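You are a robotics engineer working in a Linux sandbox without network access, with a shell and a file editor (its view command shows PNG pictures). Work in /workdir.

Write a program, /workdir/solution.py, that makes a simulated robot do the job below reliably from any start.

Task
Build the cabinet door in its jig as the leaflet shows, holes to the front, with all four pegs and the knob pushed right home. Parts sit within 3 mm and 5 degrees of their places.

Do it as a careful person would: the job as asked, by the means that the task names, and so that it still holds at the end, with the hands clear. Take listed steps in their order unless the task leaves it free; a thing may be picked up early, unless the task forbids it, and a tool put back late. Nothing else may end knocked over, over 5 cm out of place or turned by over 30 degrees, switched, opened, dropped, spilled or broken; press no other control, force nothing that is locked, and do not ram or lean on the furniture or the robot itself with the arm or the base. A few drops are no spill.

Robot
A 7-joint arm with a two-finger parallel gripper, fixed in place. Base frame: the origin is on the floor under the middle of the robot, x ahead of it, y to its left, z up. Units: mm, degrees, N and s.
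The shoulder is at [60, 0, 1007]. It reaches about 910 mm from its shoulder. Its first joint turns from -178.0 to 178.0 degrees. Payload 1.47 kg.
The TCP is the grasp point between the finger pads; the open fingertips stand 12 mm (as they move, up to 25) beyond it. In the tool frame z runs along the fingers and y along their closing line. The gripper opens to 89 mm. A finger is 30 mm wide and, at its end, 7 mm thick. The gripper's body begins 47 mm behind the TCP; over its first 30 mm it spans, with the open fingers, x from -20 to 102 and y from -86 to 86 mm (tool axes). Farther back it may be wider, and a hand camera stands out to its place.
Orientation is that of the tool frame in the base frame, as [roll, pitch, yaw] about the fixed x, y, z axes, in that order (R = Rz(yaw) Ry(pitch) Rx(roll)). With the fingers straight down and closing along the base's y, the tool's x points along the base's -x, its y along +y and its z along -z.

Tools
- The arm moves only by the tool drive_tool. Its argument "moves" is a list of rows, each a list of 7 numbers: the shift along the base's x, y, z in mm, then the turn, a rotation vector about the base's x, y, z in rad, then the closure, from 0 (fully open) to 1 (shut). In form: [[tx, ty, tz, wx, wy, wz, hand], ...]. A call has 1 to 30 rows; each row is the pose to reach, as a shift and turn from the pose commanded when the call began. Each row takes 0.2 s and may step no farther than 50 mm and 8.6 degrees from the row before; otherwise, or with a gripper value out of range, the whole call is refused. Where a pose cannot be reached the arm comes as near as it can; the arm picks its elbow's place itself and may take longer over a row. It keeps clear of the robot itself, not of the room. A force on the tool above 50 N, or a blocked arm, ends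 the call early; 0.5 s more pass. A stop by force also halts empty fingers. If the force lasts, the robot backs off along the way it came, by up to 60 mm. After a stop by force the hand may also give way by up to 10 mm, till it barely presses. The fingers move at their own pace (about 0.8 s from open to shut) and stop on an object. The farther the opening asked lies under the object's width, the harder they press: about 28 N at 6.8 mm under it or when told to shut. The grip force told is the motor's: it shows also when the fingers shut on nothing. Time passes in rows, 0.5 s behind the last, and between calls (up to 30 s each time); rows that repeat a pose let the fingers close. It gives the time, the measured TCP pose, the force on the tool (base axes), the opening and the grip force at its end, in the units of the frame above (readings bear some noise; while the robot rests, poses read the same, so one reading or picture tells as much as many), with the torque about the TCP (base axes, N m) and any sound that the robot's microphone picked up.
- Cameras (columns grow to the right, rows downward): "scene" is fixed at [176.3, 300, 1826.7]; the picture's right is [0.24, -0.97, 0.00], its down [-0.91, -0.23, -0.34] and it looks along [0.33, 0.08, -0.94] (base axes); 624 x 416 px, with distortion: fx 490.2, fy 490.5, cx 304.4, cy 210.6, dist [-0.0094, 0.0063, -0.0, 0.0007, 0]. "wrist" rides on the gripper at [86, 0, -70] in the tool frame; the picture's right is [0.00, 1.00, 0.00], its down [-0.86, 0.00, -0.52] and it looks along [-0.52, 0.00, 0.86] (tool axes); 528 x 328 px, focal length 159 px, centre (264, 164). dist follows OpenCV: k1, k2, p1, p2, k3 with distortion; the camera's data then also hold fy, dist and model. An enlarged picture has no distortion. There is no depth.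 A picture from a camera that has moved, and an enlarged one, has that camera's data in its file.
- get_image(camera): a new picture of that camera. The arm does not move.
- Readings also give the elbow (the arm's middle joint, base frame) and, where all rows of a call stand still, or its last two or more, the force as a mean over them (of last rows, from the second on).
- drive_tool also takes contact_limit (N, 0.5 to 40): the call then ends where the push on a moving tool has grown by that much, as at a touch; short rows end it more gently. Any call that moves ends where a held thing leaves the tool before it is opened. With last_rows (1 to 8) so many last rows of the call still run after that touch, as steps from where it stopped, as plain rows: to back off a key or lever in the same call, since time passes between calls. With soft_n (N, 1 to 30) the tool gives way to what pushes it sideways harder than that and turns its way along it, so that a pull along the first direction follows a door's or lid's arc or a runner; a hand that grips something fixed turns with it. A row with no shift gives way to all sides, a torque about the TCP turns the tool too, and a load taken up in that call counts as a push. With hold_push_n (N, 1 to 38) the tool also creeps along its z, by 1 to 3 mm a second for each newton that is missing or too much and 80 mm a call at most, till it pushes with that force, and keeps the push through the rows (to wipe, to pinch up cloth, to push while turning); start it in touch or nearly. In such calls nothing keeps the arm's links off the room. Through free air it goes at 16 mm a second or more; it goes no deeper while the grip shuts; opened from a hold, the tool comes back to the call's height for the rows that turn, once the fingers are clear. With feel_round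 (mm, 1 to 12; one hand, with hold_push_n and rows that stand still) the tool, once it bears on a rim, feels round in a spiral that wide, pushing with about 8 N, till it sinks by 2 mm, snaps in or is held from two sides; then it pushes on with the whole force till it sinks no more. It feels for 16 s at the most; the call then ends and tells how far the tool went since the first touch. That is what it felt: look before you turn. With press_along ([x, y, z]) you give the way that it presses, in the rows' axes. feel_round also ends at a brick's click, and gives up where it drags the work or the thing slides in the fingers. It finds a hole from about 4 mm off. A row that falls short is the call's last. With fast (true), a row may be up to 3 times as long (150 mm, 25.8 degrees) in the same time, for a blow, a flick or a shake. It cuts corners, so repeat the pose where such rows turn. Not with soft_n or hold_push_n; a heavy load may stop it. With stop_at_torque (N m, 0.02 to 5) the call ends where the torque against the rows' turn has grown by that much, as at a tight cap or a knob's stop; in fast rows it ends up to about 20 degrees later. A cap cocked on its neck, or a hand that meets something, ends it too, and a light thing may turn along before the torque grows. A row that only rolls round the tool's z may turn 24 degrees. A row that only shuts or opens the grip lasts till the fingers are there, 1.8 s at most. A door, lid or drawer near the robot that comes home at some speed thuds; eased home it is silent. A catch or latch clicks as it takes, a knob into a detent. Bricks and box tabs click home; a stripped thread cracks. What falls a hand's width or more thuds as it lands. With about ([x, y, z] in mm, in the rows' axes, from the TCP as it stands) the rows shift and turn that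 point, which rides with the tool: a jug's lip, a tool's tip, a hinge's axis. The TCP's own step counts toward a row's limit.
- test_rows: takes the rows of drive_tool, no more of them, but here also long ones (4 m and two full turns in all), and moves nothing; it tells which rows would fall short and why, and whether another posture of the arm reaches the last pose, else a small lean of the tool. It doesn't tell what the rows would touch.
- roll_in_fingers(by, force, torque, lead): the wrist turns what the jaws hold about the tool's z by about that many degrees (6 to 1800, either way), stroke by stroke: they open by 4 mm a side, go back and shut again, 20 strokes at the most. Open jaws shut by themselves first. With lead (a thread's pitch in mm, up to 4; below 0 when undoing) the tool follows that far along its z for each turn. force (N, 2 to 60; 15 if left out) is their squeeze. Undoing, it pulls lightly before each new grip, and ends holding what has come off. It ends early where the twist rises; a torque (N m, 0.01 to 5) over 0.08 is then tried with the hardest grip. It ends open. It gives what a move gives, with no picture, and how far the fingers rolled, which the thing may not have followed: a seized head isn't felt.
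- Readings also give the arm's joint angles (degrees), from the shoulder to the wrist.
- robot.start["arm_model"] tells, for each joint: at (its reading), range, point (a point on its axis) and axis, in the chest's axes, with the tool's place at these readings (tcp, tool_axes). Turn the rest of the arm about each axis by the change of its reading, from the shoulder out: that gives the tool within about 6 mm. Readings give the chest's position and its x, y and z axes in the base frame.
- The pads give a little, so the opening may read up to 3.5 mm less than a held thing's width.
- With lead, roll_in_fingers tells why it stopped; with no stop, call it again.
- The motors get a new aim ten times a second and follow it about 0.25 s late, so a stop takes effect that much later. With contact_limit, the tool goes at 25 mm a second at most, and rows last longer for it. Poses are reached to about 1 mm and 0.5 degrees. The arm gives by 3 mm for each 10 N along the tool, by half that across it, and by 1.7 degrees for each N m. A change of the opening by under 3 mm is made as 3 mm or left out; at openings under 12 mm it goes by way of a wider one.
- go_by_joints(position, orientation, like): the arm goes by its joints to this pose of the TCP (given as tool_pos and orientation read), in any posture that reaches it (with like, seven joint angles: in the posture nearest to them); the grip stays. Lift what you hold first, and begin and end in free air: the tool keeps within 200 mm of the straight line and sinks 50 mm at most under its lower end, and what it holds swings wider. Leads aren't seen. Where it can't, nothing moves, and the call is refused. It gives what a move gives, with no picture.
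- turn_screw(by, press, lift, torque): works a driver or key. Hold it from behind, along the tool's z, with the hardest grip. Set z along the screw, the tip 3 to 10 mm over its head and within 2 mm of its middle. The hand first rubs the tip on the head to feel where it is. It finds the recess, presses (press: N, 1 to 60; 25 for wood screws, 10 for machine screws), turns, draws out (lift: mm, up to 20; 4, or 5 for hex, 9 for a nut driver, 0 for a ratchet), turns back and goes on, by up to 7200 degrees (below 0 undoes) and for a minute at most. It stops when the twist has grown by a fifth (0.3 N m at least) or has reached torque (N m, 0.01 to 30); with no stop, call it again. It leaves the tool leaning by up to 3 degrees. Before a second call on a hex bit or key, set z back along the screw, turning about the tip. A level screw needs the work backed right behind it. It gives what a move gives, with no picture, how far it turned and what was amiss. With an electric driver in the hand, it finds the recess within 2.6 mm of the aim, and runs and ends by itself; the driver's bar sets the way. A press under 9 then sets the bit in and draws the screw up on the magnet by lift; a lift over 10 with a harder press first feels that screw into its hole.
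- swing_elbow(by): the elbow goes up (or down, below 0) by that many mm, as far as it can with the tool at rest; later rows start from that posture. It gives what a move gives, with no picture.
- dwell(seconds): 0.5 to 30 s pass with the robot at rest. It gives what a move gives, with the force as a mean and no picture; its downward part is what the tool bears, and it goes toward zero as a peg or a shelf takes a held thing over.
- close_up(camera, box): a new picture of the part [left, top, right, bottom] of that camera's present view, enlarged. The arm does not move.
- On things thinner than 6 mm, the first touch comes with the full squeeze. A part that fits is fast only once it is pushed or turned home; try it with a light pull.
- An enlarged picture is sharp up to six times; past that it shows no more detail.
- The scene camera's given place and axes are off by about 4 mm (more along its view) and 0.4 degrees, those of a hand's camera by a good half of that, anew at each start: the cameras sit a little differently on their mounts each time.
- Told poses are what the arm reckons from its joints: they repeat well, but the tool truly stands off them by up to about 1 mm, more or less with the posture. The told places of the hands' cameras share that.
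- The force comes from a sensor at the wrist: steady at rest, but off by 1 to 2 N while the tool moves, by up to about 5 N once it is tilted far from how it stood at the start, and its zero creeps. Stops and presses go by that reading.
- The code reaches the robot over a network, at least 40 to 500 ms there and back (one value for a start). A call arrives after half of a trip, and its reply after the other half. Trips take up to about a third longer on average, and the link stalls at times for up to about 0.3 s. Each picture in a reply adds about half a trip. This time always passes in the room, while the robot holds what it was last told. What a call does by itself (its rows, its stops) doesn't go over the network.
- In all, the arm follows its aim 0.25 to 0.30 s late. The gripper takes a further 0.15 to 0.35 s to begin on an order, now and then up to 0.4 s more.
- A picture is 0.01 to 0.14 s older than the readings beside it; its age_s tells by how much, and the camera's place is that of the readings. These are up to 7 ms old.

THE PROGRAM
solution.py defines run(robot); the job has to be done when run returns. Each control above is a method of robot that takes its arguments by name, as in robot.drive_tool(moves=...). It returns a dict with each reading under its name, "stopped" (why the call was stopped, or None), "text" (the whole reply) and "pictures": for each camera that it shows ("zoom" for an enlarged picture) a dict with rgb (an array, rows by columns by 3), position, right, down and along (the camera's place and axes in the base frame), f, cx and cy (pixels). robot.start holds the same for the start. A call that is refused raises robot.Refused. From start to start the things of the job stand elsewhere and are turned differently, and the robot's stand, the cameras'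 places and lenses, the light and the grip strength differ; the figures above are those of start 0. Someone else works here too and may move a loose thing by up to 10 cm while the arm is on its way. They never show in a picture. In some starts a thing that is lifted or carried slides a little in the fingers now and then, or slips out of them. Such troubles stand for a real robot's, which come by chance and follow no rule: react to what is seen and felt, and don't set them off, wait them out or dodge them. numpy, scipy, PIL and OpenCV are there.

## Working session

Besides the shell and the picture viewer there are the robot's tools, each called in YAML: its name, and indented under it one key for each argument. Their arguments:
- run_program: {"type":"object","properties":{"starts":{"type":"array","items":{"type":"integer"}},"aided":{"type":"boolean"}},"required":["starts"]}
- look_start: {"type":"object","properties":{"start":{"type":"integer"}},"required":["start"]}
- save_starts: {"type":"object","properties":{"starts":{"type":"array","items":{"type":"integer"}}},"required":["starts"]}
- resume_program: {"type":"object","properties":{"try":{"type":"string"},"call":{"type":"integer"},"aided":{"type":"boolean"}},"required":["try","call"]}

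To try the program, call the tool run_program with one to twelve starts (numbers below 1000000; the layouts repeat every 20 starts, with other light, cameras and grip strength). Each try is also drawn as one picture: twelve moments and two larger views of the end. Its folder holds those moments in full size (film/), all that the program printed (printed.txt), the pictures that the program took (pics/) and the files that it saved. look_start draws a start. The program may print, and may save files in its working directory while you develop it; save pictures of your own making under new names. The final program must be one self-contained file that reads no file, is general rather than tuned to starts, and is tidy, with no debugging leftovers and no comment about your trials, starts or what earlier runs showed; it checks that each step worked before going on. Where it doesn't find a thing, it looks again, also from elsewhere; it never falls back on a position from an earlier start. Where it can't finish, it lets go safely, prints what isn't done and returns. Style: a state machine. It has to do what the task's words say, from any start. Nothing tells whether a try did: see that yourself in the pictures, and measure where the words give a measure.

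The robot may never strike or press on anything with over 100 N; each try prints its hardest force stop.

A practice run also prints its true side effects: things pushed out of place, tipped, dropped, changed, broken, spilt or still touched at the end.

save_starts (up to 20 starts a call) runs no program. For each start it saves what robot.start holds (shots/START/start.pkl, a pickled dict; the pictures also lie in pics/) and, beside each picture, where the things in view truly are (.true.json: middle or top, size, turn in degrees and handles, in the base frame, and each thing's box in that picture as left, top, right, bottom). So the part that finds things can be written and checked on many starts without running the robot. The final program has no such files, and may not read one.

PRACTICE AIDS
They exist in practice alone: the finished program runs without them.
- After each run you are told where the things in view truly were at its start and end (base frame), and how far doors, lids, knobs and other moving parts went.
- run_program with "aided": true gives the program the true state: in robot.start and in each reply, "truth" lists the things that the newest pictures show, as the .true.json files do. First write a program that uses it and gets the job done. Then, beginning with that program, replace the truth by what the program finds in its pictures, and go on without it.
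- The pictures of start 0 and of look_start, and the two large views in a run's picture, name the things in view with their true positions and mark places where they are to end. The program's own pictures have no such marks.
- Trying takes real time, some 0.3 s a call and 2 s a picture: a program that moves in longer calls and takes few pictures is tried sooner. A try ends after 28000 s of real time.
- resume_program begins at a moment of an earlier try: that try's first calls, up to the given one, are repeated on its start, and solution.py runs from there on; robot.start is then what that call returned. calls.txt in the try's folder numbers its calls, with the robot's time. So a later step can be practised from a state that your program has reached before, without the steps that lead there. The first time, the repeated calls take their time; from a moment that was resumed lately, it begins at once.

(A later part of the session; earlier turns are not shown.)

```bash
cd /workdir && cat src/70_build*
```

```text
# ---------------------------------------------------------------------------
# The job, as a state machine: each state returns the next one
# ---------------------------------------------------------------------------

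# The hand's poses on the jig for measuring it; and for looking over the bench, with the x of each picture's middle.
CLOSE_STATIONS = [shift(120, -50, 170) @ downward(180, -25), shift(0, -20, 150) @ downward(180),
                  shift(-60, 0, 170) @ downward(-90)]
FRONT_STATION = shift(0, -140, 200) @ downward(0, 25)
TOURS = [[(shift(40, -120, 310) @ downward(180, -25), (60, -230, 350)),
          (shift(0, 20, 320) @ downward(180), (-150, 150)),
          (shift(-120, -230, 255) @ downward(-50, 20), (-230, 60)),
          (shift(300, -230, 255) @ downward(50, 20), (0, 320))],
         [(shift(-330, -60, 280) @ downward(90), (-330, -100)),
          (shift(-100, 60, 320) @ downward(-120), (-200, 100)),
          (shift(200, 40, 320) @ downward(150), (100, 400)),
          (shift(60, -150, 290) @ downward(90), (-60, 200)),
          (shift(440, -130, 270) @ downward(120), (250, 500))]]


class Builder:
    ROUNDS = 20     # how often one step may be taken up anew
    SEARCHES = 5    # how often the bench is searched for one step
    # For each look at a fitted part: how proud a peg may then stand, and the force of the press that else follows.
    CHECKS = [(0.7, 22), (1.3, 32), (2.0, 32), (2.5, 0)]
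    # Where a part is tried in its opening: how far along the jig and how far across it.
    TRIES = [(0, 0), (0, 1.4), (0, -1.4), (1.5, 0), (-1.5, 0), (3, 0), (-3, 0)]
    SAG = 0.4       # how far the arm sinks as it starts to push a plug
    SWINGS = [0, 0, 3, -3, 6, -6]   # how a panel may hang askew unseen, for each attempt

    def __init__(self, robot):
        self.arm = Arm(robot)
        self.eyes = Eyes(robot, self.arm)
        self.steps = leaflet()
        self.bench = self.step = self.planner = self.plan = None
        self.rounds = self.searches = 0
        self.checks = []    # those that are left for a part that has been let go in its berth

    def run(self):
        state = self.find_jig
        while state:
            try:
                state = state()
            except Trouble as trouble:
                print(f'{state.__name__}: {trouble}')
                self.rounds += 1
                remedy = self.trace_slip if isinstance(trouble, Slip) else self.recover
                state = remedy if self.rounds < self.ROUNDS else self.give_up

    # -- Finding things --

    def find_jig(self):
        """Look for the jig where the scene camera looks, then beside that."""
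        scene, self.bench = self.eyes.whole['scene'].pose, None
        bearing = heading(scene[:3, 3] + scene[:3, 2] * (BENCH_TOP - scene[2, 3]) / scene[2, 2])
        aside = (0, -40, 40, -80, 80)[self.rounds % 5]
        area = patch(turn(Z, bearing + aside - 90) @ shift(0, 560, BENCH_TOP), span(1100), span(700))
        unknown = Thing(area.shape, shift(z=270) @ area.pose)
        self.arm.travel(area.pose @ shift(0, -20, 330) @ downward(180, -20), [unknown])
        view = self.eyes.look('wrist', apply(area.pose, box_corners(span(1100), span(700), [0])))
        view.learn_grey()
        if not (jig := find_level([view], JIG, area, [])):
            raise Trouble('the jig was not found')
        jig.pose = shift(*jig.place[:2], BENCH_TOP) @ turn(Z, heading(jig.pose[:3, 0]))
        self.bench = Bench(jig, self.steps)
        return self.calibrate

    def calibrate(self):
        """Measure the jig, and with it how the wrist camera sits."""
        jig, views = self.bench.jig, []
        for station in CLOSE_STATIONS:
            self.stand_at(station)
            views += [self.look_over('wrist', span(170, x), [-40, 45], [0, 80]) for x in (-85, 85)]
        doubts = {jig: doubt([3, 3, 0], [0, 0, 0.6]), views[0].mount: doubt([2, 2, 3], 0.3)}
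        if measure(views, [jig], [], doubts, 10).support < 0.4:
            raise Trouble('the jig could not be measured')
        self.bench = Bench(jig, self.steps)
        return self.choose

    def look_around(self):
        """Look over the bench from several sides, and from others if that was in vain."""
        bench, views = self.bench, []
        for station, middles in TOURS[self.searches % len(TOURS)]:
            self.stand_at(shift(self.searches // 2 * 70) @ station)
            self.arm.set_gap(FULL_GAP)
            here = [self.look_over('wrist', span(360, x), [-215, 100]) for x in middles]
            if not views and not self.searches:
                here[0].learn_grey()
            mount = copy.copy(here[0].mount)    # the arm errs a little, in each posture in its own way
            for view in here:
                view.mount = mount
            views += here
        self.searches += 1
        if not bench.find_fixtures(views):
            raise Trouble('the racks were not found')
        above = [self.look_over('scene', span(360, x), [-215, 100]) for x in (-170, 150)]
        above[0].learn_grey()
        measure(above, bench.things(), bench.things(), {above[0].mount: doubt([3, 3, 6], 0.35)}, 22)
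        bench.take_stock(views + above, self.plan and self.plan.part)
        return self.choose

    # -- One step of the leaflet --

    def choose(self):
        step = next((step for step in self.steps if not step.part), None)
        if not step:
            return self.inspect
        if step is not self.step:
            self.step, self.rounds, self.searches = step, 0, 0
        self.rounds += 1
        self.planner, self.plan = Planner(self.arm, self.bench, step), None
        if self.rounds >= self.ROUNDS:
            return self.give_up
        if self.bench.stock(step.kind):
            return self.approach
        return self.look_around if self.searches < self.SEARCHES else self.give_up

    def approach(self):
        """Hover before a part and make sure of where it lies, which may change the plan."""
        self.plan, measured = self.planner.plan(), []
        while True:
            part = self.plan.part
            if self.arm.gap > self.plan.gap + 3:
                self.arm.narrow(self.plan.gap, self.bench.obstacles())
            self.go(self.plan.hover)
            if measured.count(part) == 2:
                break
            if not self.bench.confirm([self.eyes.look('wrist', part.corners, 12)], part):
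                return self.look_around
            measured.append(part)
            self.plan = self.planner.plan()
            distance, angle = apart(self.arm.aim, self.plan.hover)
            if self.plan.part is part and distance < 25 and angle < 16:
                break
        return self.grasp if self.plan.gap else self.drag

    def drag(self):
        """Slide a part to where the fingers have room to take it."""
        arm, plan = self.arm, self.plan
        arm.set_gap(0)
        arm.drive(plan.hover)
        arm.drive(shift(z=10) @ plan.pick, limit=6)
        if not arm.drive(shift(z=-20) @ plan.pick, pace=2, limit=4):
            arm.drive(shift(z=-5) @ arm.aim)
            arm.drive(shift(*(plan.berth.pose() - plan.start)[:3, 3]) @ arm.aim, pace=5, limit=20)
            plan.part.pose = plan.berth.pose()
        arm.drive(shift(z=10) @ arm.aim @ shift(z=-30))
        return self.look_around if plan.part.shape in HOLLOWS else self.choose

    def grasp(self):
        arm, plan = self.arm, self.plan
        arm.set_gap(plan.gap)
        arm.drive(plan.hover)
        touched = not arm.drive(plan.pick, limit=8)
        if touched and apart(arm.aim, plan.pick)[0] > 4:
            raise Trouble('the fingers met something')
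        if not touched and hand_at(shift(z=-3) @ plan.pick, plan.gap).clearance(self.bench.obstacles(plan.part), 0) < 0:
            touched = not arm.drive(shift(z=-6) @ plan.pick, pace=1, limit=4)   # feel for what the part lies on
            if not touched:
                arm.drive(plan.pick)
        if touched:
            arm.drive(shift(z=0.7 + fingertip(plan.grip.width) - fingertip(plan.gap)) @ arm.aim)
        arm.set_gap(0)
        arm.held, arm.in_hand = plan.part, inv(arm.aim) @ plan.start
        if plan.grip.skew:
            arm.drive(self.planner.room_to_tip(plan), limit=15)
        if not (-3.8 < arm.gap - plan.grip.width < 2.5 and arm.drive(shift(z=35) @ arm.aim, limit=38)):
            arm.held = None
            raise Trouble(f'the {self.step.name} does not come up in the fingers as it should')
        return self.carry

    def carry(self):
        """Bring the part before its berth, and see how it has kept its place in the fingers."""
        porch = self.plan.berth.porch
        for stop in self.planner.stops(porch):
            with contextlib.suppress(NoWay):
                self.go(stop)
        self.go(porch @ inv(self.arm.in_hand))
        self.sight_held()
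        return self.fit

    def fit(self):
        """Line the part up and put it in; if it does not go in, draw it back and measure it anew."""
        arm, berth = self.arm, self.plan.berth
        plug = berth.final and self.step.kind.plug
        for attempt in range(5 if plug else 6 if arm.held.shape is PANEL else 2):
            self.align()
            if self.push(attempt) if plug else self.lower(attempt):
                return self.release
            back = berth.mouth + STAND_OFF + 10 - berth.proud(arm.held)
            arm.drive(shift(*(-back * berth.inward)) @ arm.aim, limit=25)
            arm.drive(shift(*(berth.nominal[:3, :3] @ berth.lead)) @ arm.aim, limit=6)
            arm.rest()
            self.sight_held()
        raise Trouble(f'the {self.step.name} does not go in')

    def release(self):
        arm, part, berth = self.arm, self.plan.part, self.plan.berth
        gap = self.planner.opening(part, berth.pose(max(berth.proud(part), 0) + 3), arm.grip)
        arm.held, part.pose, self.checks = None, berth.pose(), self.CHECKS * berth.final
        arm.set_gap(gap or arm.gap + 8)
        arm.drive(arm.aim @ shift(z=-HOVER), 15)
        if berth.final:
            return self.check
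        self.bench.let_settle(part)
        return self.look_around if self.planner.failed else self.choose

    def check(self):
        """See that the part is right home, and press it if it is not."""
        part, berth = self.plan.part, self.plan.berth
        tolerance, force = self.checks[0]
        there = self.sight_seated() or self.feel_seated()
        silent = part.shape is KNOB and force and not self.arm.snapped
        self.step.done = there and berth.proud(part) < {PEG: tolerance, PANEL: 4}.get(part.shape, 2.2) and not silent
        if there and force and not self.step.done:
            del self.checks[0]
            self.press(force)
            return self.check
        self.checks = []
        if there and not (self.step.done or self.step.kind.plug):
            raise Trouble(f'the {self.step.name} does not go right home')
        self.bench.loose.remove(part)
        if not there:
            raise Trouble(f'the {self.step.name} is not in its place')
        self.step.part, part.pose = part, self.bench.jig.pose @ self.step.seat
        return self.choose

    # -- The ends --

    def inspect(self):
        """Draw the hand away, and see that the door stands true in its jig."""
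        jig, door = self.bench.jig, joined(self.bench.door, self.bench.jig.pose)
        self.stand_at(FRONT_STATION)
        views = [self.look_over('wrist', span(170, x), [-40, 10], [0, 240]) for x in (-85, 85)]
        doubts = {door: doubt(0.7, [0.7, 0.1, 0.1], shift(z=50)), views[0].mount: doubt(0.7, 0.2)}
        share = measure(views, [door, jig], [door, jig], doubts, 10).share
        off = np.abs(door.corners - apply(jig.pose, door.shape.corners)).max()
        left = [f'the {step.name} is not right home' for step in self.steps if not step.done]
        left += ['the door does not stand true in its jig'] * bool(share < SEEN or off > 3)
        print('Not done: ' + '; '.join(left) if left else 'The door is built.')

    def trace_slip(self):
        """Find out where a part is that has left the fingers: in its berth, or else somewhere on the bench."""
        berth = self.plan.berth
        self.back_off()
        self.checks = self.CHECKS * bool(berth.final and berth.holds(self.plan.part) and self.feel_seated())
        return self.check if self.checks else self.look_around

    def recover(self):
        """Get clear after a trouble, and go on from what is then seen."""
        arm, plan = self.arm, self.plan
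        if not self.step:
            return self.find_jig
        if plan:
            plan.grip.cost += 5
        self.back_off()
        if self.checks:
            return self.check
        if arm.held and (plan := self.planner.plan_anew(plan.berth)):
            self.plan, arm.in_hand = plan, inv(plan.grip.pose)
            return self.carry
        self.let_go()
        return self.look_around

    def give_up(self):
        print('Not done:', ', '.join(step.name for step in self.steps if not step.done) or 'the last look at the door')
        for means in (self.back_off, self.let_go, lambda: self.stand_at(TOURS[0][0][0])) if self.step else ():
            with contextlib.suppress(Trouble):
                means()

    # -- Means --

    def go(self, pose):
        self.arm.travel(pose, self.bench.obstacles(but=self.arm.held))

    def stand_at(self, station):
        """Go to a pose on the jig, or as near to it as the arm reaches with ease and the things leave room."""
        pose = self.bench.jig.pose @ station
        for _ in range(12):
            if hand_at(pose, FULL_GAP).clearance(self.bench.obstacles(), 20) < 20:
                pose = shift(z=20) @ pose
            elif not any(strain < 45 for strain, _ in self.arm.kinematics.postures(pose)):
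                pose = shift(*(25 * np.sign(450 - np.linalg.norm(pose[:2, 3])) * unit(pose[:2, 3]))) @ pose
            else:
                break
        self.go(pose)

    def look_over(self, camera, x, y, z=(0,)):
        return self.eyes.look(camera, apply(self.bench.jig.pose, box_corners(x, y, z)))

    def back_off(self):
        """Draw the hand back from what it touches, with what it holds."""
        arm = self.arm
        if not arm.held and arm.closure == 1:
            arm.set_gap(arm.gap + 13)
        if arm.clearance(arm.aim, self.bench.obstacles(but=arm.held), arm.ROOM) < arm.ROOM:
            way = arm.aim[:3, 2]
            if arm.held:
                berth = self.plan.berth
                way = berth.inward if berth.holds(arm.held, 2 * STAND_OFF) else -Z
            with contextlib.suppress(Trouble):
                arm.drive(shift(*(-50 * way)) @ arm.aim, limit=25)

    def let_go(self):
        """Lower what is in the hand onto a free place of the bench, however it sits in the fingers."""
        arm, bench, part = self.arm, self.bench, self.arm.held
        if not part:
            return
        for _, berth in self.planner.spare_places(part, turned_like(inv(bench.jig.pose) @ part.pose))[:8]:
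            with contextlib.suppress(Trouble):
                self.go(berth.pose(50) @ inv(arm.in_hand))
                break
        with contextlib.suppress(Trouble):
            arm.drive(shift(z=BENCH_TOP - 20 - part.corners[:, 2].min()) @ arm.aim, limit=5)
        arm.held = None
        bench.let_settle(part)
        self.back_off()

    def sight(self, part, sure, unsure, strays, more_views=()):
        """Measure a part together with the host of its berth; return the share of its edges that was found.

        It is sought where it should be, with little and with much doubt, then from stray (trust, pose, doubt)."""
        bench, berth, expected = self.bench, self.plan.berth, part.pose
        depths = apply(inv(berth.host.pose), part.corners) @ berth.way
        views = [self.eyes.look('scene', part.corners, 35), self.eyes.look('wrist', part.corners, 20), *more_views]
        if np.ptp(depths) > 100:
            views.append(self.eyes.look('wrist', part.corners[depths > depths.max() - 10], 30))
        scene, things = views[0], [thing for thing in bench.things(but=part)
                                   if thing not in bench.door and thing.shape is not berth.host.shape] + [berth.host]
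        prior, sideways = berth.nominal, 0.9
        if self.arm.held and self.step.kind.plug and berth.holds(part, 2 * STAND_OFF):
            prior, sideways = berth.host.pose, 0.2      # so near the hole, the fingers hide its sides

        def attempt(trust, pose, spread, reach):
            part.pose, berth.host.pose, scene.mount = pose, prior, copy.copy(self.eyes.mounts['scene'])
            doubts = {part: spread, berth.host: doubt([sideways, 0.5, 0.6], [0.6, 0.05, 0.1], shift(z=60)),
                      scene.mount: doubt(1.2, 0.1, inv(scene.pose) @ pose)}
            share = measure(views, [part, berth.host], [part, *things], doubts, reach).share
            return trust * share, share, part.pose, berth.host.pose

        far = 10 + part.shape.radius / 15
        results = [attempt(1.05 + 1.6 / part.shape.radius, expected, sure, 5), attempt(1, expected, unsure, far)]
        if strays and (max(map(first, results)) < 0.68 or part.shape is PANEL):
            swarm = Swarm(views, part.shape, things)
            results += [attempt(*stray, far / 2) for stray in strays(swarm)]
            results = [(odds * (0.3 + swarm.colour(pose[None], swarm.inner)[0, 0]), share, pose, host)
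                       for odds, share, pose, host in results]
        _, share, part.pose, berth.host.pose = max(results, key=first)
        return share

    def sight_held(self, slid=True):
        """Measure the part in the hand, which may have `slid` or swung in the fingers; tell how far it did."""
        arm, part = self.arm, self.arm.held
        expected, pads = part.pose, inv(arm.in_hand) @ shift(z=15)

        def strays(swarm):
            steps = 14 * CHANCE.normal(size=(2, 3000, 3))
            sunk = [expected @ pads @ shift(*(-far * arm.pose[2, :3] * (X + Z))) for far in (7, 17, 27, 37)]
            swung = sunk[0] @ nudges(steps[0] * (X + Z), steps[1] * Y) @ inv(pads)
            plumb = doubt(0.5 + 3.5 * np.abs(expected[2, :3]), [0.3, 1, 0.3], shift(*pads[:3, 3]))
            return ([(1.03, pose @ inv(pads), plumb) for pose in sunk]
                    + [(0.9, pose, unsure / 2) for pose in swarm.climb(swung, False, arm.pose[:3, 1])[:4]])

        sure = doubt(0.35, 0.25, pads)
        unsure = doubt([4, 0.5, 4], [0.3, 3, 0.3], pads) if slid else sure
        share = self.sight(part, sure, unsure, strays if slid and not self.step.kind.plug else None)
        if share < (0.22 if part.shape is KNOB else 0.33):
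            part.pose = expected
            raise Trouble(f'the {self.step.name} is not seen in the fingers')
        arm.in_hand = inv(arm.pose) @ part.pose
        return np.abs(part.corners - apply(expected, part.shape.corners)).max()

    def sight_seated(self):
        """Measure the part that has been put into its berth; tell whether it is there."""
        part, berth = self.plan.part, self.plan.berth
        along, mouth = np.abs(berth.way), shift(*(part.shape.high * berth.way / 2))
        unsure = doubt(0.5 + 4 * along, min(3, 50 / part.shape.radius) * (1.1 - along), mouth)
        views = []
        if self.step.kind.plug:     # from straight ahead, a plug that sags looks like one that stands proud
            views.append(self.eyes.look('wrist', part.corners, 20))
            with contextlib.suppress(Trouble):
                self.arm.drive(shift(*-70 * np.sign(berth.seat[0, 3]) * berth.nominal[:3, 0]) @ self.arm.aim, limit=6)
        outs = [(0.82, berth.pose(out), unsure / 2) for out in (0, 6, 12, 18)]
        share = self.sight(part, doubt(0.4 + 1.5 * along, 0.3), unsure, lambda _: outs, views)
        if part.shape is PANEL and 4 <= berth.proud(part) < 12:     # the edges of its bevelled top look alike
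            return self.feel_seated()
        return share > (0.56 if part.shape is PEG else 0.4) and berth.proud(part) > -3

    def align(self):
        """Line the part up before its opening. A panel is seen edge-on, which tells little in front of other wood."""
        arm, berth = self.arm, self.plan.berth
        for _ in range(3):
            left = arm.aim
            if berth.final and self.planner.placing_cost(arm.held, arm.grip, berth) == np.inf:
                raise Trouble(f'the {self.step.name} has slid too far in the fingers')
            arrived = arm.drive(berth.pose(berth.mouth + STAND_OFF) @ inv(arm.in_hand), limit=6)
            if not arrived:
                arm.drive(left, limit=15)
            arm.rest()
            if self.sight_held(arm.held.shape is not PANEL) < 1.2 and arrived:
                break

    def lower(self, attempt):
        """Lower the part into its berth, trying a little to each side where it meets a rim; tell whether it is in."""
        arm, part, berth = self.arm, self.plan.part, self.plan.berth
        short = min(self.planner.shortfall(part, arm.grip, berth), (0.7 if berth.early else 0.25) * berth.mouth)
        swing = shift(z=part.shape.high[2]) @ turn(Y, self.SWINGS[attempt]) @ shift(z=-part.shape.high[2])
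        seated = berth.pose(short or (-3 if berth.mouth else -0.5)) @ swing @ inv(arm.in_hand)
        for x, y in self.TRIES:
            goal = shift(*(berth.nominal[:3, :2] @ [x, y])) @ seated
            arm.drive(shift(z=(arm.aim - goal)[2, 3]) @ goal, limit=6)
            arm.drive(goal, pace=1.5, limit=5)
            if berth.proud(part) < short + (5 if berth.mouth else 9):
                return True
            arm.drive(shift(z=4) @ arm.aim)
            arm.rest()
        return berth.proud(part) < short + berth.mouth / 4

    def push(self, attempt):
        """Push the plug in the hand into its hole; tell whether it went in."""
        arm, part, berth = self.arm, self.plan.part, self.plan.berth
        aside = shift(*(0.7 * berth.nominal[:3, [0, 2]] @ self.TRIES[attempt] + self.SAG * Z))
        arm.drive(aside @ berth.pose(berth.mouth + STAND_OFF) @ inv(arm.in_hand), limit=6)
        idle = arm.force
        arm.drive(aside @ berth.pose(-3) @ inv(arm.in_hand), limit=6)
        if berth.proud(part) + berth.give > berth.mouth - 6:
            arm.shove(berth.inward, 10 + 2 * attempt, berth.proud(part) + berth.give, idle)
        if berth.proud(part) + 0.8 * berth.give > berth.mouth - 4:
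            return False
        arm.shove(berth.inward, 19, berth.proud(part) + berth.give + 3, idle)
        return True

    @contextlib.contextmanager
    def fingertips(self, out):
        """Set the shut fingers `out` mm before the head of the part in the berth, and take them away afterward."""
        arm, berth, kind = self.arm, self.plan.berth, self.step.kind
        heads = yawed([kind.head.pose], 1 if kind.plug else 4)
        head = min(heads, key=lambda head: self.planner.strain(berth.pose(out) @ head @ shift(z=-HOVER / 2)))
        tip = apply(head, [-15 * kind.plug, 0, fingertip(0)])
        aside = apply(self.plan.part.pose, tip) - apply(berth.pose(), tip)
        before = shift(*aside) @ berth.pose(out) @ head
        arm.narrow(0, self.bench.obstacles())
        self.go(before @ shift(z=-HOVER / 2))
        arm.drive(before, limit=6)
        yield
        arm.drive(before, 5)
        arm.drive(before @ shift(z=-HOVER / 2), 15)
        arm.set_gap(30)

    def feel_seated(self):
        """Feel for the part in its berth; tell whether it is there."""
        arm, part, berth = self.arm, self.plan.part, self.plan.berth
        part.pose = berth.pose()
        with self.fingertips(22):
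            start = arm.pose
            touched = not arm.drive(shift(*(31 * berth.inward)) @ arm.aim, pace=2, limit=3.5)
            part.pose = berth.pose(23 + berth.give / 5 - (arm.pose - start)[:3, 3] @ berth.inward)
        return touched

    def press(self, force):
        """Press the part in the berth home."""
        berth = self.plan.berth
        with self.fingertips(8):
            self.arm.shove(berth.inward, force, berth.proud(self.plan.part) + berth.give + 15, self.arm.force)


def run(robot):
    Builder(robot).run()
```

```bash
cd /workdir && cat src/65_plan.py src/37_leaflet.py
```

```text
# ---------------------------------------------------------------------------
# Planning: which part to take, in which grip, and where to put it
# ---------------------------------------------------------------------------

HOVER = 60.0        # how far behind a grip the hand stops to look
STAND_OFF = 7.0     # how far before an opening a part is lined up
SPARE_PLACES = list(itertools.product((100, 30, 0, -30, -100), (-110, -95, -125, -80, -140, -155)))   # before the jig


@dataclass(eq=False)
class Berth:
    """A place for a part, and the way into it, in the axes of the thing that takes it."""

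    host: Thing
    seat: np.ndarray
    way: np.ndarray
    mouth: float            # how far from the seat the part has to enter
    lead: np.ndarray        # from where it is brought before the mouth
    final: bool = False     # it is the part's place in the door
    early: float = 0.0      # how far before the seat the part may be let go

    def __post_init__(self):
        self.nominal = self.host.pose

    def pose(self, out=0.0):
        return self.host.pose @ shift(*(-out * self.way)) @ self.seat

    @property
    def inward(self):
        return self.host.pose[:3, :3] @ self.way

    @property
    def porch(self):
        return self.host.pose @ shift(*(self.lead - (self.mouth + STAND_OFF) * self.way)) @ self.seat

    @property
    def give(self):
        """How far the host yields to a push."""
        return DOOR_GIVE * (self.seat[2, 3] - 70) * self.way[1]

    def proud(self, part):
        """How far a part is from being right in."""
        return (self.seat[:3, 3] - apply(inv(self.host.pose), part.place)) @ self.way

    def holds(self, part, slack=0.0):
        """Whether a part is in the mouth, or within `slack` mm of it."""
        return apart(part.pose, self.pose())[0] < self.mouth + slack


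@dataclass(eq=False)
class Plan:
    part: Thing
    start: np.ndarray       # the part's pose, among those that its symmetry allows
    grip: Grip
    tipped: bool = False    # the grip tips the part into that pose
    berth: Berth = None
    gap: float = 0.0        # the opening with which the hand comes to the part

    def pick(self):
        return self.start @ self.grip.pose

    @property
    def hover(self):
        return self.pick @ shift(z=-HOVER)


def slant_cost(tool):
    """A hand is best that closes level and points down, or else away from the robot."""
    return 20 * (1 + tool[2, 2]) + 60 * abs(tool[2, 1]) + 20 * max(0, -tool[:2, 2] @ unit(tool[:2, 3]))


def turning_cost(a, b):
    return 2 * (3 - np.sum(a[:3, :3] * b[:3, :3]))


def moving_cost(a, b):
    turning = turning_cost(a, b)
    return turning + 3 * (turning > 0.1) + np.linalg.norm((a - b)[:3, 3]) / 30


def cheapest(options, surcharge):
    """Of (cost, option) pairs, the one that costs least with its surcharge, or (inf, None)."""
    best = (np.inf, None)
    for cost, option in sorted(options, key=first):
        if cost >= best[0]:
            break
        cost += surcharge(option)
        if cost < best[0]:
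            best = (cost, option)
    return best


class Planner:
    """Plans the next move of one of the leaflet's steps."""

    def __init__(self, arm, bench, step):
        self.arm, self.bench, self.step = arm, bench, step
        self.postures, self.openings, self.failed = {}, {}, []
        door = joined(bench.door, bench.jig.pose) if bench.door else copy.copy(bench.jig)
        self.home = Berth(door, step.seat, Y if step.kind.plug else -Z, step.kind.mouth, -50 * Y, final=True)
        self.homes = [self.home]
        if step.kind.shape is PANEL:        # if it can't be lifted over the rails' tenons, it may pass between them
            self.home.early = 24
            self.homes.append(replace(self.home, mouth=118, early=18))
        if step.kind.shape is KNOB_STILE:   # with a finger under it, it can be set on the tenons' ends
            self.homes.append(replace(self.home, early=18))

    def posture(self, pose):
        """The cost of the easiest posture that reaches a pose, and the wrist's roll in it."""
        key = (*(pose[:3, :3] * 8).round().ravel(), *(pose[:3, 3] / 6).round())
        if key not in self.postures:
            kinematics, fixed = self.arm.kinematics, [self.bench.bounds, *self.bench.door]
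            self.postures[key] = min([(cost, joints[6]) for cost, joints in kinematics.postures(pose)
                                      if Limbs(kinematics, joints).clearance(fixed, 16) > 15], default=(np.inf, 0))
        return self.postures[key]

    def strain(self, pose):
        """What it costs the arm to reach a pose; infinite if it can't."""
        return max(0.0, self.posture(pose)[0] - 15) / 2 + 2 * max(0.0, 10 - self.arm.kinematics.slack(pose))

    def opening(self, part, pose, grip, rooms=(16, 10, 5)):
        """The widest useful opening with which the hand gets to and from a part at a pose, or 0."""
        tool, others = pose @ grip.pose, self.bench.obstacles(but=part)
        if tool[2, 2] > 0.1 or hand_at(tool, grip.width).clearance(others, 1) < 1:
            return 0
        things = others + [Thing(part.shape, pose)] * (part is not self.arm.held)
        for room in rooms:
            gap = max(grip.width + room, 13)
            if (all(hand_at(tool @ shift(z=-back), gap).clearance(things, 1) >= 1 for back in (0, 12, 30, HOVER))
                    and all(hand_at(tool, gap - less).clearance(others, 1) >= 1 for less in range(16, room, 16))):
                return gap
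        return 0

    def barred(self, part, poses):
        """Whether another loose part is in a part's way at one of these poses."""
        others = [other for other in self.bench.loose if other is not part]
        return any(Thing(part.shape, pose).clearance(others, 0) < -2.5 for pose in poses)

    def shortfall(self, part, grip, berth):
        """How far before its seat a part must be let go, for want of room for the hand; infinite if too far."""
        outs = np.arange(0, berth.early + 1 + 8 * (part is self.arm.held), 3)
        return next((out for out in outs if self.opening(part, berth.pose(out), grip)), np.inf)

    def placing_cost(self, part, grip, berth):
        """What it costs to bring a part into a berth; infinite if the hand can't."""
        before = berth.pose(berth.mouth + STAND_OFF) @ grip.pose
        cost = self.shortfall(part, grip, berth) if self.arm.kinematics.slack(before) > 0 else np.inf
        if cost < np.inf:
            cost += max(self.strain(berth.porch @ grip.pose), self.strain(before)) + 40 * (berth in self.homes[1:])
        beyond = [shift(z=25) @ before] + [before @ shift(z=-HOVER)] * (not berth.final)
        return cost + 16 * sum(cost < np.inf and self.strain(pose) == np.inf for pose in beyond)

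    def spare_places(self, part, attitude):
        """(room, berth) for a part on the bench, the roomiest first."""
        berths = [Berth(copy.copy(self.bench.jig), shift(x, y) @ resting(part.shape, attitude), -Z, 0, 20 * Z)
                  for x, y in SPARE_PLACES]
        rooms = [Thing(part.shape, berth.pose()).clearance(self.bench.things(but=part), 45) for berth in berths]
        return sorted(zip(rooms, berths), key=lambda entry: -entry[0])

    def free_slots(self, part):
        rack, seats = self.bench.slots(part.shape)
        others = [thing for thing in self.bench.things(but=part) if thing is not rack]
        return [Berth(copy.copy(rack), seat @ yaw, -Z, 0 if part.shape is PEG else 28, 20 * Z)
                for seat in seats for yaw in turns(Z, 2)
                if part.shape is not KNOB and Thing(part.shape, rack.pose @ seat).clearance(others, 5) >= 5]

    def ledges(self, part):
        """Berths with room for a finger under a part: the rails' empty rack, their tenons, or the jig's blocks."""
        if part.shape is not self.step.kind.shape or part.shape not in (PANEL, *STILES):
            return []
        if part.shape is PANEL:
            leaning = shift(0, 42, 34) @ turn(X, -30) @ shift(0, -48, 3) @ turn(Z, -90) @ turn(X, 90)
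            return [Berth(copy.copy(self.bench.fixtures[RAIL_RACK]), shift(y=y) @ leaning, -Z, 0, 20 * Z)
                    for y in (-55, -15)]
        if self.bench.door:
            return [replace(self.homes[-1], seat=self.step.seat @ turn(Z, 180), final=False)]
        leaning = shift(0, 34.5, 80) @ turn(X, -12) @ shift(0, FACE, 22.5)
        return [Berth(copy.copy(self.bench.jig), leaning @ yaw, -Z, 0, 20 * Z) for yaw in turns(Z, 2)]

    def perches(self, part):
        """Groups of berths where a part can be set down for a new grip, the best first."""
        spare = [[berth for attitude in attitudes for room, berth in self.spare_places(part, attitude)[:2] if room > 6]
                 for attitudes in self.bench.kinds[part.shape].perches]
        yield spare.pop(0) if part.shape in STILES else self.free_slots(part)
        yield from [self.ledges(part), *spare]

    def stances(self, part):
        """A part's pose; for an upright panel also that tipped toward the robot, as far as its slot lets it."""
        foot = shift(*part.place[:2], BENCH_TOP + 17) @ turned_like(self.bench.jig.pose)
        upright = part.shape is PANEL and abs(part.pose[2, 1]) < 0.025
        return [part.pose] + [foot @ turn(X, 3.5) @ inv(foot) @ part.pose] * bool(upright)

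    def _best(self, parts, grips, berths, useful=lambda berth: True):
        """The cheapest plan that takes one of the parts to one of the useful berths, or None."""
        useful = functools.lru_cache(maxsize=None)(useful)
        scene = np.array([part.pose for part in self.bench.loose]).tobytes()
        seats = [(berth.pose(), berth) for berth in berths]
        slants = {grip: [(slant_cost(seat @ grip.pose), berth) for seat, berth in seats
                         if seat[2] @ grip.pose[:, 2] < 0.1] for grip in grips}
        least = {grip: min(map(first, options)) for grip, options in slants.items() if options}

        def berth_cost(part, grip, berth):
            cost = self.placing_cost(part, grip, berth) + turning_cost(berth.pose(), self.home.pose())
            return cost if cost < np.inf and useful(berth) else np.inf

        @functools.lru_cache(maxsize=None)
        def placing(part, grip):
            return cheapest(slants[grip], lambda berth: berth_cost(part, grip, berth))

        def surcharge(plan):
            key = (scene, plan.start.tobytes(), plan.grip)
            if key not in self.openings:
                rooms = (36, 28, 22, 16) if plan.grip.skew else (24, 18) if plan.tipped else (16, 10, 5)
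                self.openings[key] = self.arm.kinematics.slack(plan.pick) > 0 and self.opening(
                    plan.part, plan.part.pose, Grip(inv(plan.part.pose) @ plan.pick, plan.grip.width), rooms)
            plan.gap = self.openings[key]
            cost, plan.berth = placing(plan.part, plan.grip) if plan.gap else (np.inf, None)
            if plan.berth:
                roll = self.posture(plan.berth.porch @ plan.grip.pose)[1] - self.posture(plan.pick)[1]
                cost += abs(roll) / 30 + 2 * max(plan.grip.width + 16 - plan.gap, 0)
                cost += max(self.strain(plan.hover), self.strain(plan.pick)) - least[plan.grip]
            return cost

        parts = [part for part in parts if not self.barred(part, [shift(z=z) @ part.pose for z in range(6, 70, 4)])]
        starts = [(part, pose @ symmetry, pose is not part.pose) for part in parts for pose in self.stances(part)
                  for symmetry in self.bench.kinds[part.shape].symmetries]
        plans = [Plan(part, start @ grip.tip, grip, tipped) for part, start, tipped in starts for grip in least
                 if start[2] @ grip.tip @ grip.pose[:, 2] < 0.1]
        return cheapest([(plan.grip.cost + least[plan.grip] + 8 * plan.tipped + slant_cost(plan.pick)
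                          + moving_cost(self.arm.pose, plan.pick), plan) for plan in plans], surcharge)[1]

    def _homeward(self, parts, groups):
        """A plan to the door, else to a perch from which one leads on, among so many groups; or None."""
        way_in = [self.home.pose(out) for out in np.arange(0, self.home.mouth + 2 * STAND_OFF, 4)]
        plan = self._best([part for part in parts if not self.barred(part, way_in)], self.step.kind.grips, self.homes)
        for part in parts:
            for rank, berths in zip(range(0 if plan else groups), self.perches(part)):
                if plan := self._via(part, berths, lambda: self._homeward([part], rank)):
                    break
        return plan

    def _leads_on(self, part, berth, sequel):
        """Whether a function finds a plan once a part has been put into a berth."""
        pose, part.pose = part.pose, berth.pose()
        self.bench.let_settle(part)
        plan, part.pose = sequel(), pose
        return plan is not None

    def _via(self, part, berths, sequel):
        """A plan that takes a part to one of the berths, such that a function then finds a plan; or None."""
        handles = self.bench.kinds[part.shape].handles
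        return self._best([part], handles, berths, lambda berth: self._leads_on(part, berth, sequel))

    def _drag(self, part):
        """A plan that slides a part under the shut fingertips to where it has the most room, or None.

        A stile that stands top down is dragged across instead, which topples it."""
        jig, things, obstacles = self.bench.jig.pose, self.bench.things(but=part), self.bench.obstacles(but=part)

        def room(way):
            moved = Thing(part.shape, shift(*way) @ part.pose)
            return moved.clearance(things, 30) - max(0, -200 - apply(inv(jig), moved.corners)[:, 1].min()) * 3

        def free(tool):
            return hand_at(tool, 0).clearance(obstacles, 2) > 1.5 and self.strain(tool) < 60

        def passable(way, tool):
            return all(room(share * way) > min(room(0 * way), 0) - 1.5 and free(shift(*share * way) @ tool)
                       for share in np.linspace(0, 1, 5))

        tops = [shift(*point + 200 * Z * (1 - share)) @ turned_like(jig)
                for point in (part.place, part.place - 12 * jig[:3, 1])
                if (share := part.entry(point + 200 * Z, [point])[0]) < 1]
        tools = [top @ on_fingertips(downward(yaw, tilt) @ turn(Z, roll)) for tilt in (0, 15, 30, 42, 55)
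                 for top in tops for roll in (0, 90, -90) for yaw in (0, 90, -90, 180) if tilt or not roll]
        tools = [tool for tool in tools if free(tool) and free(tool @ shift(z=-HOVER))]
        ways = [far * (jig @ yaw)[:3, 0] for yaw in turns(Z, 8) for far in (15, 25, 40, 60, 90, 130)]
        gains = [(room(way) - room(0 * way) - np.linalg.norm(way) / 20, way) for way in ways]
        if part.shape in STILES and part.pose[2, 2] < -0.9:
            gains = [(np.inf, np.copysign(30, -120 - apply(inv(jig), part.place)[1]) * jig[:3, 1])]
        for (gain, way), tool in itertools.product(sorted(gains, key=first, reverse=True), tools):
            if gain > 2 and passable(way, tool):
                berth = Berth(copy.copy(self.bench.jig), inv(jig) @ shift(*way) @ part.pose, -Z, 0, 0 * Z)
                return Plan(part, part.pose, Grip(inv(part.pose) @ tool, 0), berth=berth)
        return None

    def _onward(self, parts):
        """A plan that brings one of the parts nearer to the door, if need be by dragging it; or None."""
        if plan := self._homeward(parts, 3):
            return plan
        for plan in filter(None, map(self._drag, parts)):
            if self._leads_on(plan.part, plan.berth, lambda: self._homeward([plan.part], 2)):
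                return plan
        return None

    def plan(self):
        """Bring a part of the step's kind nearer to the door, or else move a part that is in its way."""
        parts = self.bench.stock(self.step.kind)
        if plan := self._onward(parts):
            return plan
        seated = Thing(self.step.kind.shape, self.home.pose())
        for other in self.bench.loose:
            if other.clearance([seated] + [part for part in parts if part is not other], 45) < 45:
                for berths in self.perches(other):
                    if plan := self._via(other, berths, lambda: self._onward(parts)):
                        return plan
        if plan := next(filter(None, map(self._drag, parts)), None):
            return plan
        raise Trouble(f'there is no way to grip the {self.step.name}')

    def room_to_tip(self, plan):
        """The nearest pose at which a part that is gripped askew has room to tip straight."""
        arm, obstacles = self.arm, self.bench.obstacles(but=plan.part)
        lag = max(apply(plan.start @ inv(plan.grip.tip) - plan.start, plan.part.shape.corners), key=np.linalg.norm)
        ways = [lag * [share, share, 0] + rise * Z for share in (0, 0.4, 0.8, 1.2) for rise in range(10, 130, 10)]
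        poses = [shift(*way) @ arm.aim for way in sorted(ways, key=np.linalg.norm)]
        return max(poses, key=lambda pose: arm.clearance(pose, obstacles, 5))

    def stops(self, porch):
        """The hand's poses on the way to a porch.

        The tray is near the bench's edge, so what is taken there goes behind it first; the knob is turned there."""
        arm, part, tray = self.arm, self.arm.held, self.bench.fixtures[TRAY]
        x, y, _ = apply(inv(tray.pose), part.place)
        if not self.bench.kinds[part.shape].plug or x < -150 or y > 30:
            return []
        place = shift(*apply(tray.pose, [min(x, 0), 45, 80]))
        ends = [(arm.pose, arm.joints[6])]
        ends += [(porch @ arm.grip.pose, self.posture(porch @ arm.grip.pose)[1])] * (part.shape is KNOB)
        stops = [(place @ turned_like(tool @ arm.in_hand) @ arm.grip.pose, roll) for tool, roll in ends]
        return [stop for stop, roll in stops if self.strain(stop) < 15 and abs(self.posture(stop)[1] - roll) < 120
                and arm.clearance(stop, self.bench.obstacles(but=part), arm.ROOM) >= arm.ROOM]

    def plan_anew(self, failed):
        """For the part in the hand: a plan to a berth in place of a failed one, mostly for a new grip; or None."""
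        arm, part = self.arm, self.arm.held
        grips = [Grip(symmetry @ arm.grip.pose, arm.gap) for symmetry in self.bench.kinds[part.shape].symmetries]
        untried = self.homes if failed.final and self.placing_cost(part, arm.grip, failed) == np.inf else []
        self.failed.append(failed.pose())
        for berths in itertools.chain([untried], self.perches(part)) if len(self.failed) < 4 else []:
            berths = [berth for berth in berths
                      if berth.final or all(apart(berth.pose(), pose)[0] > 9 for pose in self.failed)]
            options = [(slant_cost(berth.pose() @ grip.pose), Plan(part, arm.pose @ inv(grip.pose), grip, berth=berth))
                       for grip in grips for berth in berths]
            if plan := cheapest(options, lambda plan: self.placing_cost(part, plan.grip, plan.berth))[1]:
                return plan
        return None


# ---------------------------------------------------------------------------
# The parts' kinds, and the leaflet's steps
# ---------------------------------------------------------------------------

@dataclass(eq=False)
class Grip:
    pose: np.ndarray        # the tool's pose on the part
    width: float
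    cost: float = 0.0
    depth: float = 0.0      # how far the part reaches in between the fingers
    skew: float = 0.0       # how far it lies askew in them while they are open

    def tip(self):
        """How the part tips in the shut fingers as it is lifted."""
        pivot = self.pose @ shift(z=fingertip(self.width) - self.depth / 2)
        return pivot @ turn(X, self.skew) @ inv(pivot)


@dataclass(eq=False)
class Kind:
    shape: Shape
    symmetries: list        # turns that leave it as it is
    rests: list             # turns in which it lies still
    grips: list             # grips in which it can be fitted
    handles: list           # grips in which it can only be moved
    perches: list           # groups of turns in which to set it down for a new grip, the best first
    head: Grip              # where the shut fingers press it home
    mouth: float            # how far from its seat it has to enter an opening
    plug: bool = False      # it is a tight fit and goes in from the front, not from above


@dataclass(eq=False)
class Step:
    name: str
    kind: Kind
    seat: np.ndarray        # the part's pose on the jig
    part: Thing = None      # the part that sits there
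    done: bool = False      # it was seen to be right home


def grip_at(point, attitude, width, depth, aside=0.0, cost=0.0):
    """The grip that has a point `depth` behind the fingertips and `aside` from their middle."""
    return Grip(shift(*point) @ attitude @ shift(-aside, 0, depth - fingertip(width)), width, cost, depth)


def fan(axes, width, points, tilts=range(0, 360, 18), cost=0.0):
    """Grips that close along the x of `axes`, from several directions, with more or less of the pads."""
    pads = [(12, 0), (7, 0), (2.5, 0)] + [(depth, aside * side) for side in SIDES for depth, aside in
                                         ((1.5, 3), (7, 7), (4, 7), (7, 12), (3, 12), (1.5, 14))]
    attitudes = [axes @ downward(yaw, tilt) for yaw in (0, 180) for tilt in tilts]
    return [grip_at(point, attitude, width, depth, aside, cost + 10 * rank + 60 / min(depth, 16 - abs(aside)))
            for rank, point in enumerate(points) for attitude in attitudes for depth, aside in pads]


def turns(axis, count):
    return [turn(axis, 360 * k / count) for k in range(count)]


def yawed(attitudes, count=2):
    return [yaw @ attitude for attitude in attitudes for yaw in turns(Z, count)]


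UPRIGHT = np.eye(4)
HALF_TURNS = [UPRIGHT, turn(Z, 180), turn(X, 180), turn(Y, 180)]
ALONG_X, ALONG_Y, ALONG_Z = UPRIGHT, turn(Z, 90), turn(Y, 90)
SLANTS = np.array([18, 36, 54])     # tilts that lower the camera
KNOB_LEAN = 17.6        # how far the stem of a lying knob points down


def top_grips(top, places, depths):
    return [grip_at([x, 0, top], downward(yaw), 19, depth, cost=abs(x) / 3 + 200 / depth - 200 / depths[0])
            for depth in depths for yaw in (-90, 90) for x in places]


def stiles(shape, mouth):
    along = [[x, 0, 0] for x in (0, 35, -35, 65, -65)]
    wide = fan(ALONG_Z, 45, along, cost=20)
    handles = fan(ALONG_Y, 19, along) + fan(ALONG_Y, 19, [[0, 0, z] for z in (12, -12, 20.5, -20.5)]) + wide
    perches = [yawed([UPRIGHT]), yawed([turn(X, 90), turn(X, -90)])]
    return Kind(shape, [UPRIGHT], turns(X, 4), top_grips(22.5, (0, 18, -18), (38, 22, 11)) + wide, handles, perches,
                grip_at([0, 0, 22.5], downward(), 0, 0), mouth)


def rails(shape, symmetries):
    grips = top_grips(55, [0], (32, 22, 11))
    for tilts, cost in ((SLANTS, 10), (-SLANTS, 22)):
        grips += fan(ALONG_Y, 19, [[0, 0, 40]], tilts, cost) + fan(ALONG_X, 45, [[0, 0, 35], [0, 0, 10]], tilts, cost)
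    points = [[0, 0, 0], [0, 0, 35]]
    on_edge = [turn(Y, 90), turn(Y, -90)]
    rests, perches = [turn(X, 90), *on_edge, UPRIGHT], [yawed([turn(Z, 90) @ turn(X, 90), *on_edge])]
    return Kind(shape, symmetries, rests, grips, fan(ALONG_X, 45, points) + fan(ALONG_Y, 19, points), perches,
                grip_at([0, 0, 83], downward(), 0, 0), 28)


def panels():
    grips = [grip_at([x, 0, z], downward(yaw, tilt), 6, 12, cost=(x ** 2 + (z - 28) ** 2) / 40 + abs(tilt) / 5)
             for x in (0, 11, -11, 28, -28) for z in (18, 28, 38, 50)
             for tilt in range(-40, 41, 8) for yaw in (-90, 90)]
    for grip in grips:      # the camera should see one of the panel's side edges
        grip.cost += np.clip(68 - abs(apply(grip.pose, LENS)[0]), 0, 15)
    rims = [(x, 62.5, tilt) for x in (0, 32) for tilt in (-25, 0, 25)]
    rims += [(45, 59, tilt) for tilt in (25, 45, 65)] + [(48, z, tilt) for z in (45, 30, 10) for tilt in (60, 90, 120)]
    handles = grips + [replace(grip_at([x, 0, z], downward(90 * side, tilt * side), 6, depth),
                               cost=400 / depth + skew ** 2 / 40, skew=skew)
                       for x, z, tilt in rims for side in SIDES for depth in (24, 15, 10)
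                       for skew in (0, 20, -20, 35, -35, 48, -48)]
    return Kind(PANEL, HALF_TURNS, [turn(X, 90), turn(Y, 90), UPRIGHT], grips, handles, [],
                grip_at([0, 0, 62.5], downward(), 0, 0), 146)


def pegs():
    symmetries = [end @ roll for end in turns(Z, 2) for roll in turns(Y, 4)]
    grips = [grip_at([0, -1, z], downward(0, 25), 8, 0, -15, 3 * (z + 2)) for z in np.arange(-2, 3.6, 0.5)]
    handles = fan(ALONG_X, 8, [[0, 0, 0], [0, 9, 0]]) + fan(ALONG_Y, 34, [[0, 0, 0]], (-18, 0, 18), 30)
    return Kind(PEG, symmetries, [UPRIGHT], grips, handles, [],
                grip_at([0, -17, -1], downward(0, 30), 0, 0, -15), 15, plug=True)


def knobs():
    grips = [grip_at([0, -12, 0], downward(0, tilt), 28, depth, aside, abs(tilt - 15) / 3 + 2 * (12 - depth - aside))
             for depth in (12.5, 10, 7.5) for aside in (-2, -9, -12) for tilt in (0, 9, KNOB_LEAN, 30, 45)]
    return Kind(KNOB, turns(Y, 24), [turn(X, -KNOB_LEAN), turn(X, 90)], grips, fan(ALONG_X, 28, [[0, -12, 0]]),
                [yawed([turn(X, -KNOB_LEAN), turn(X, 9)], 4)], grip_at([0, -20.5, 0], downward(0, 30), 0, 0, -15),
                12, plug=True)


def leaflet():
    """The steps, in their order."""
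    end_rail, panel, peg = rails(END_RAIL, turns(X, 2)), panels(), pegs()
    return [Step('hinge stile', stiles(HINGE_STILE, 40), shift(0, 0, 62.5)),
            Step('left rail', end_rail, shift(-RAIL_X, 0, 140)),
            Step('middle rail', rails(MIDDLE_RAIL, HALF_TURNS), shift(0, 0, 140)),
            Step('right rail', end_rail, shift(RAIL_X, 0, 140) @ turn(Z, 180)),
            Step('left panel', panel, shift(-PANEL_X, 0, 139.5)),
            Step('right panel', panel, shift(PANEL_X, 0, 139.5)),
            Step('knob stile', stiles(KNOB_STILE, 28), shift(0, 0, 217.5)),
            Step('lower left peg', peg, shift(-RAIL_X, -11.5, 70)),
            Step('lower right peg', peg, shift(RAIL_X, -11.5, 70)),
            Step('upper left peg', peg, shift(-RAIL_X, -11.5, 210)),
            Step('upper right peg', peg, shift(RAIL_X, -11.5, 210)),
            Step('knob', knobs(), shift(70, -18, 222))]
```

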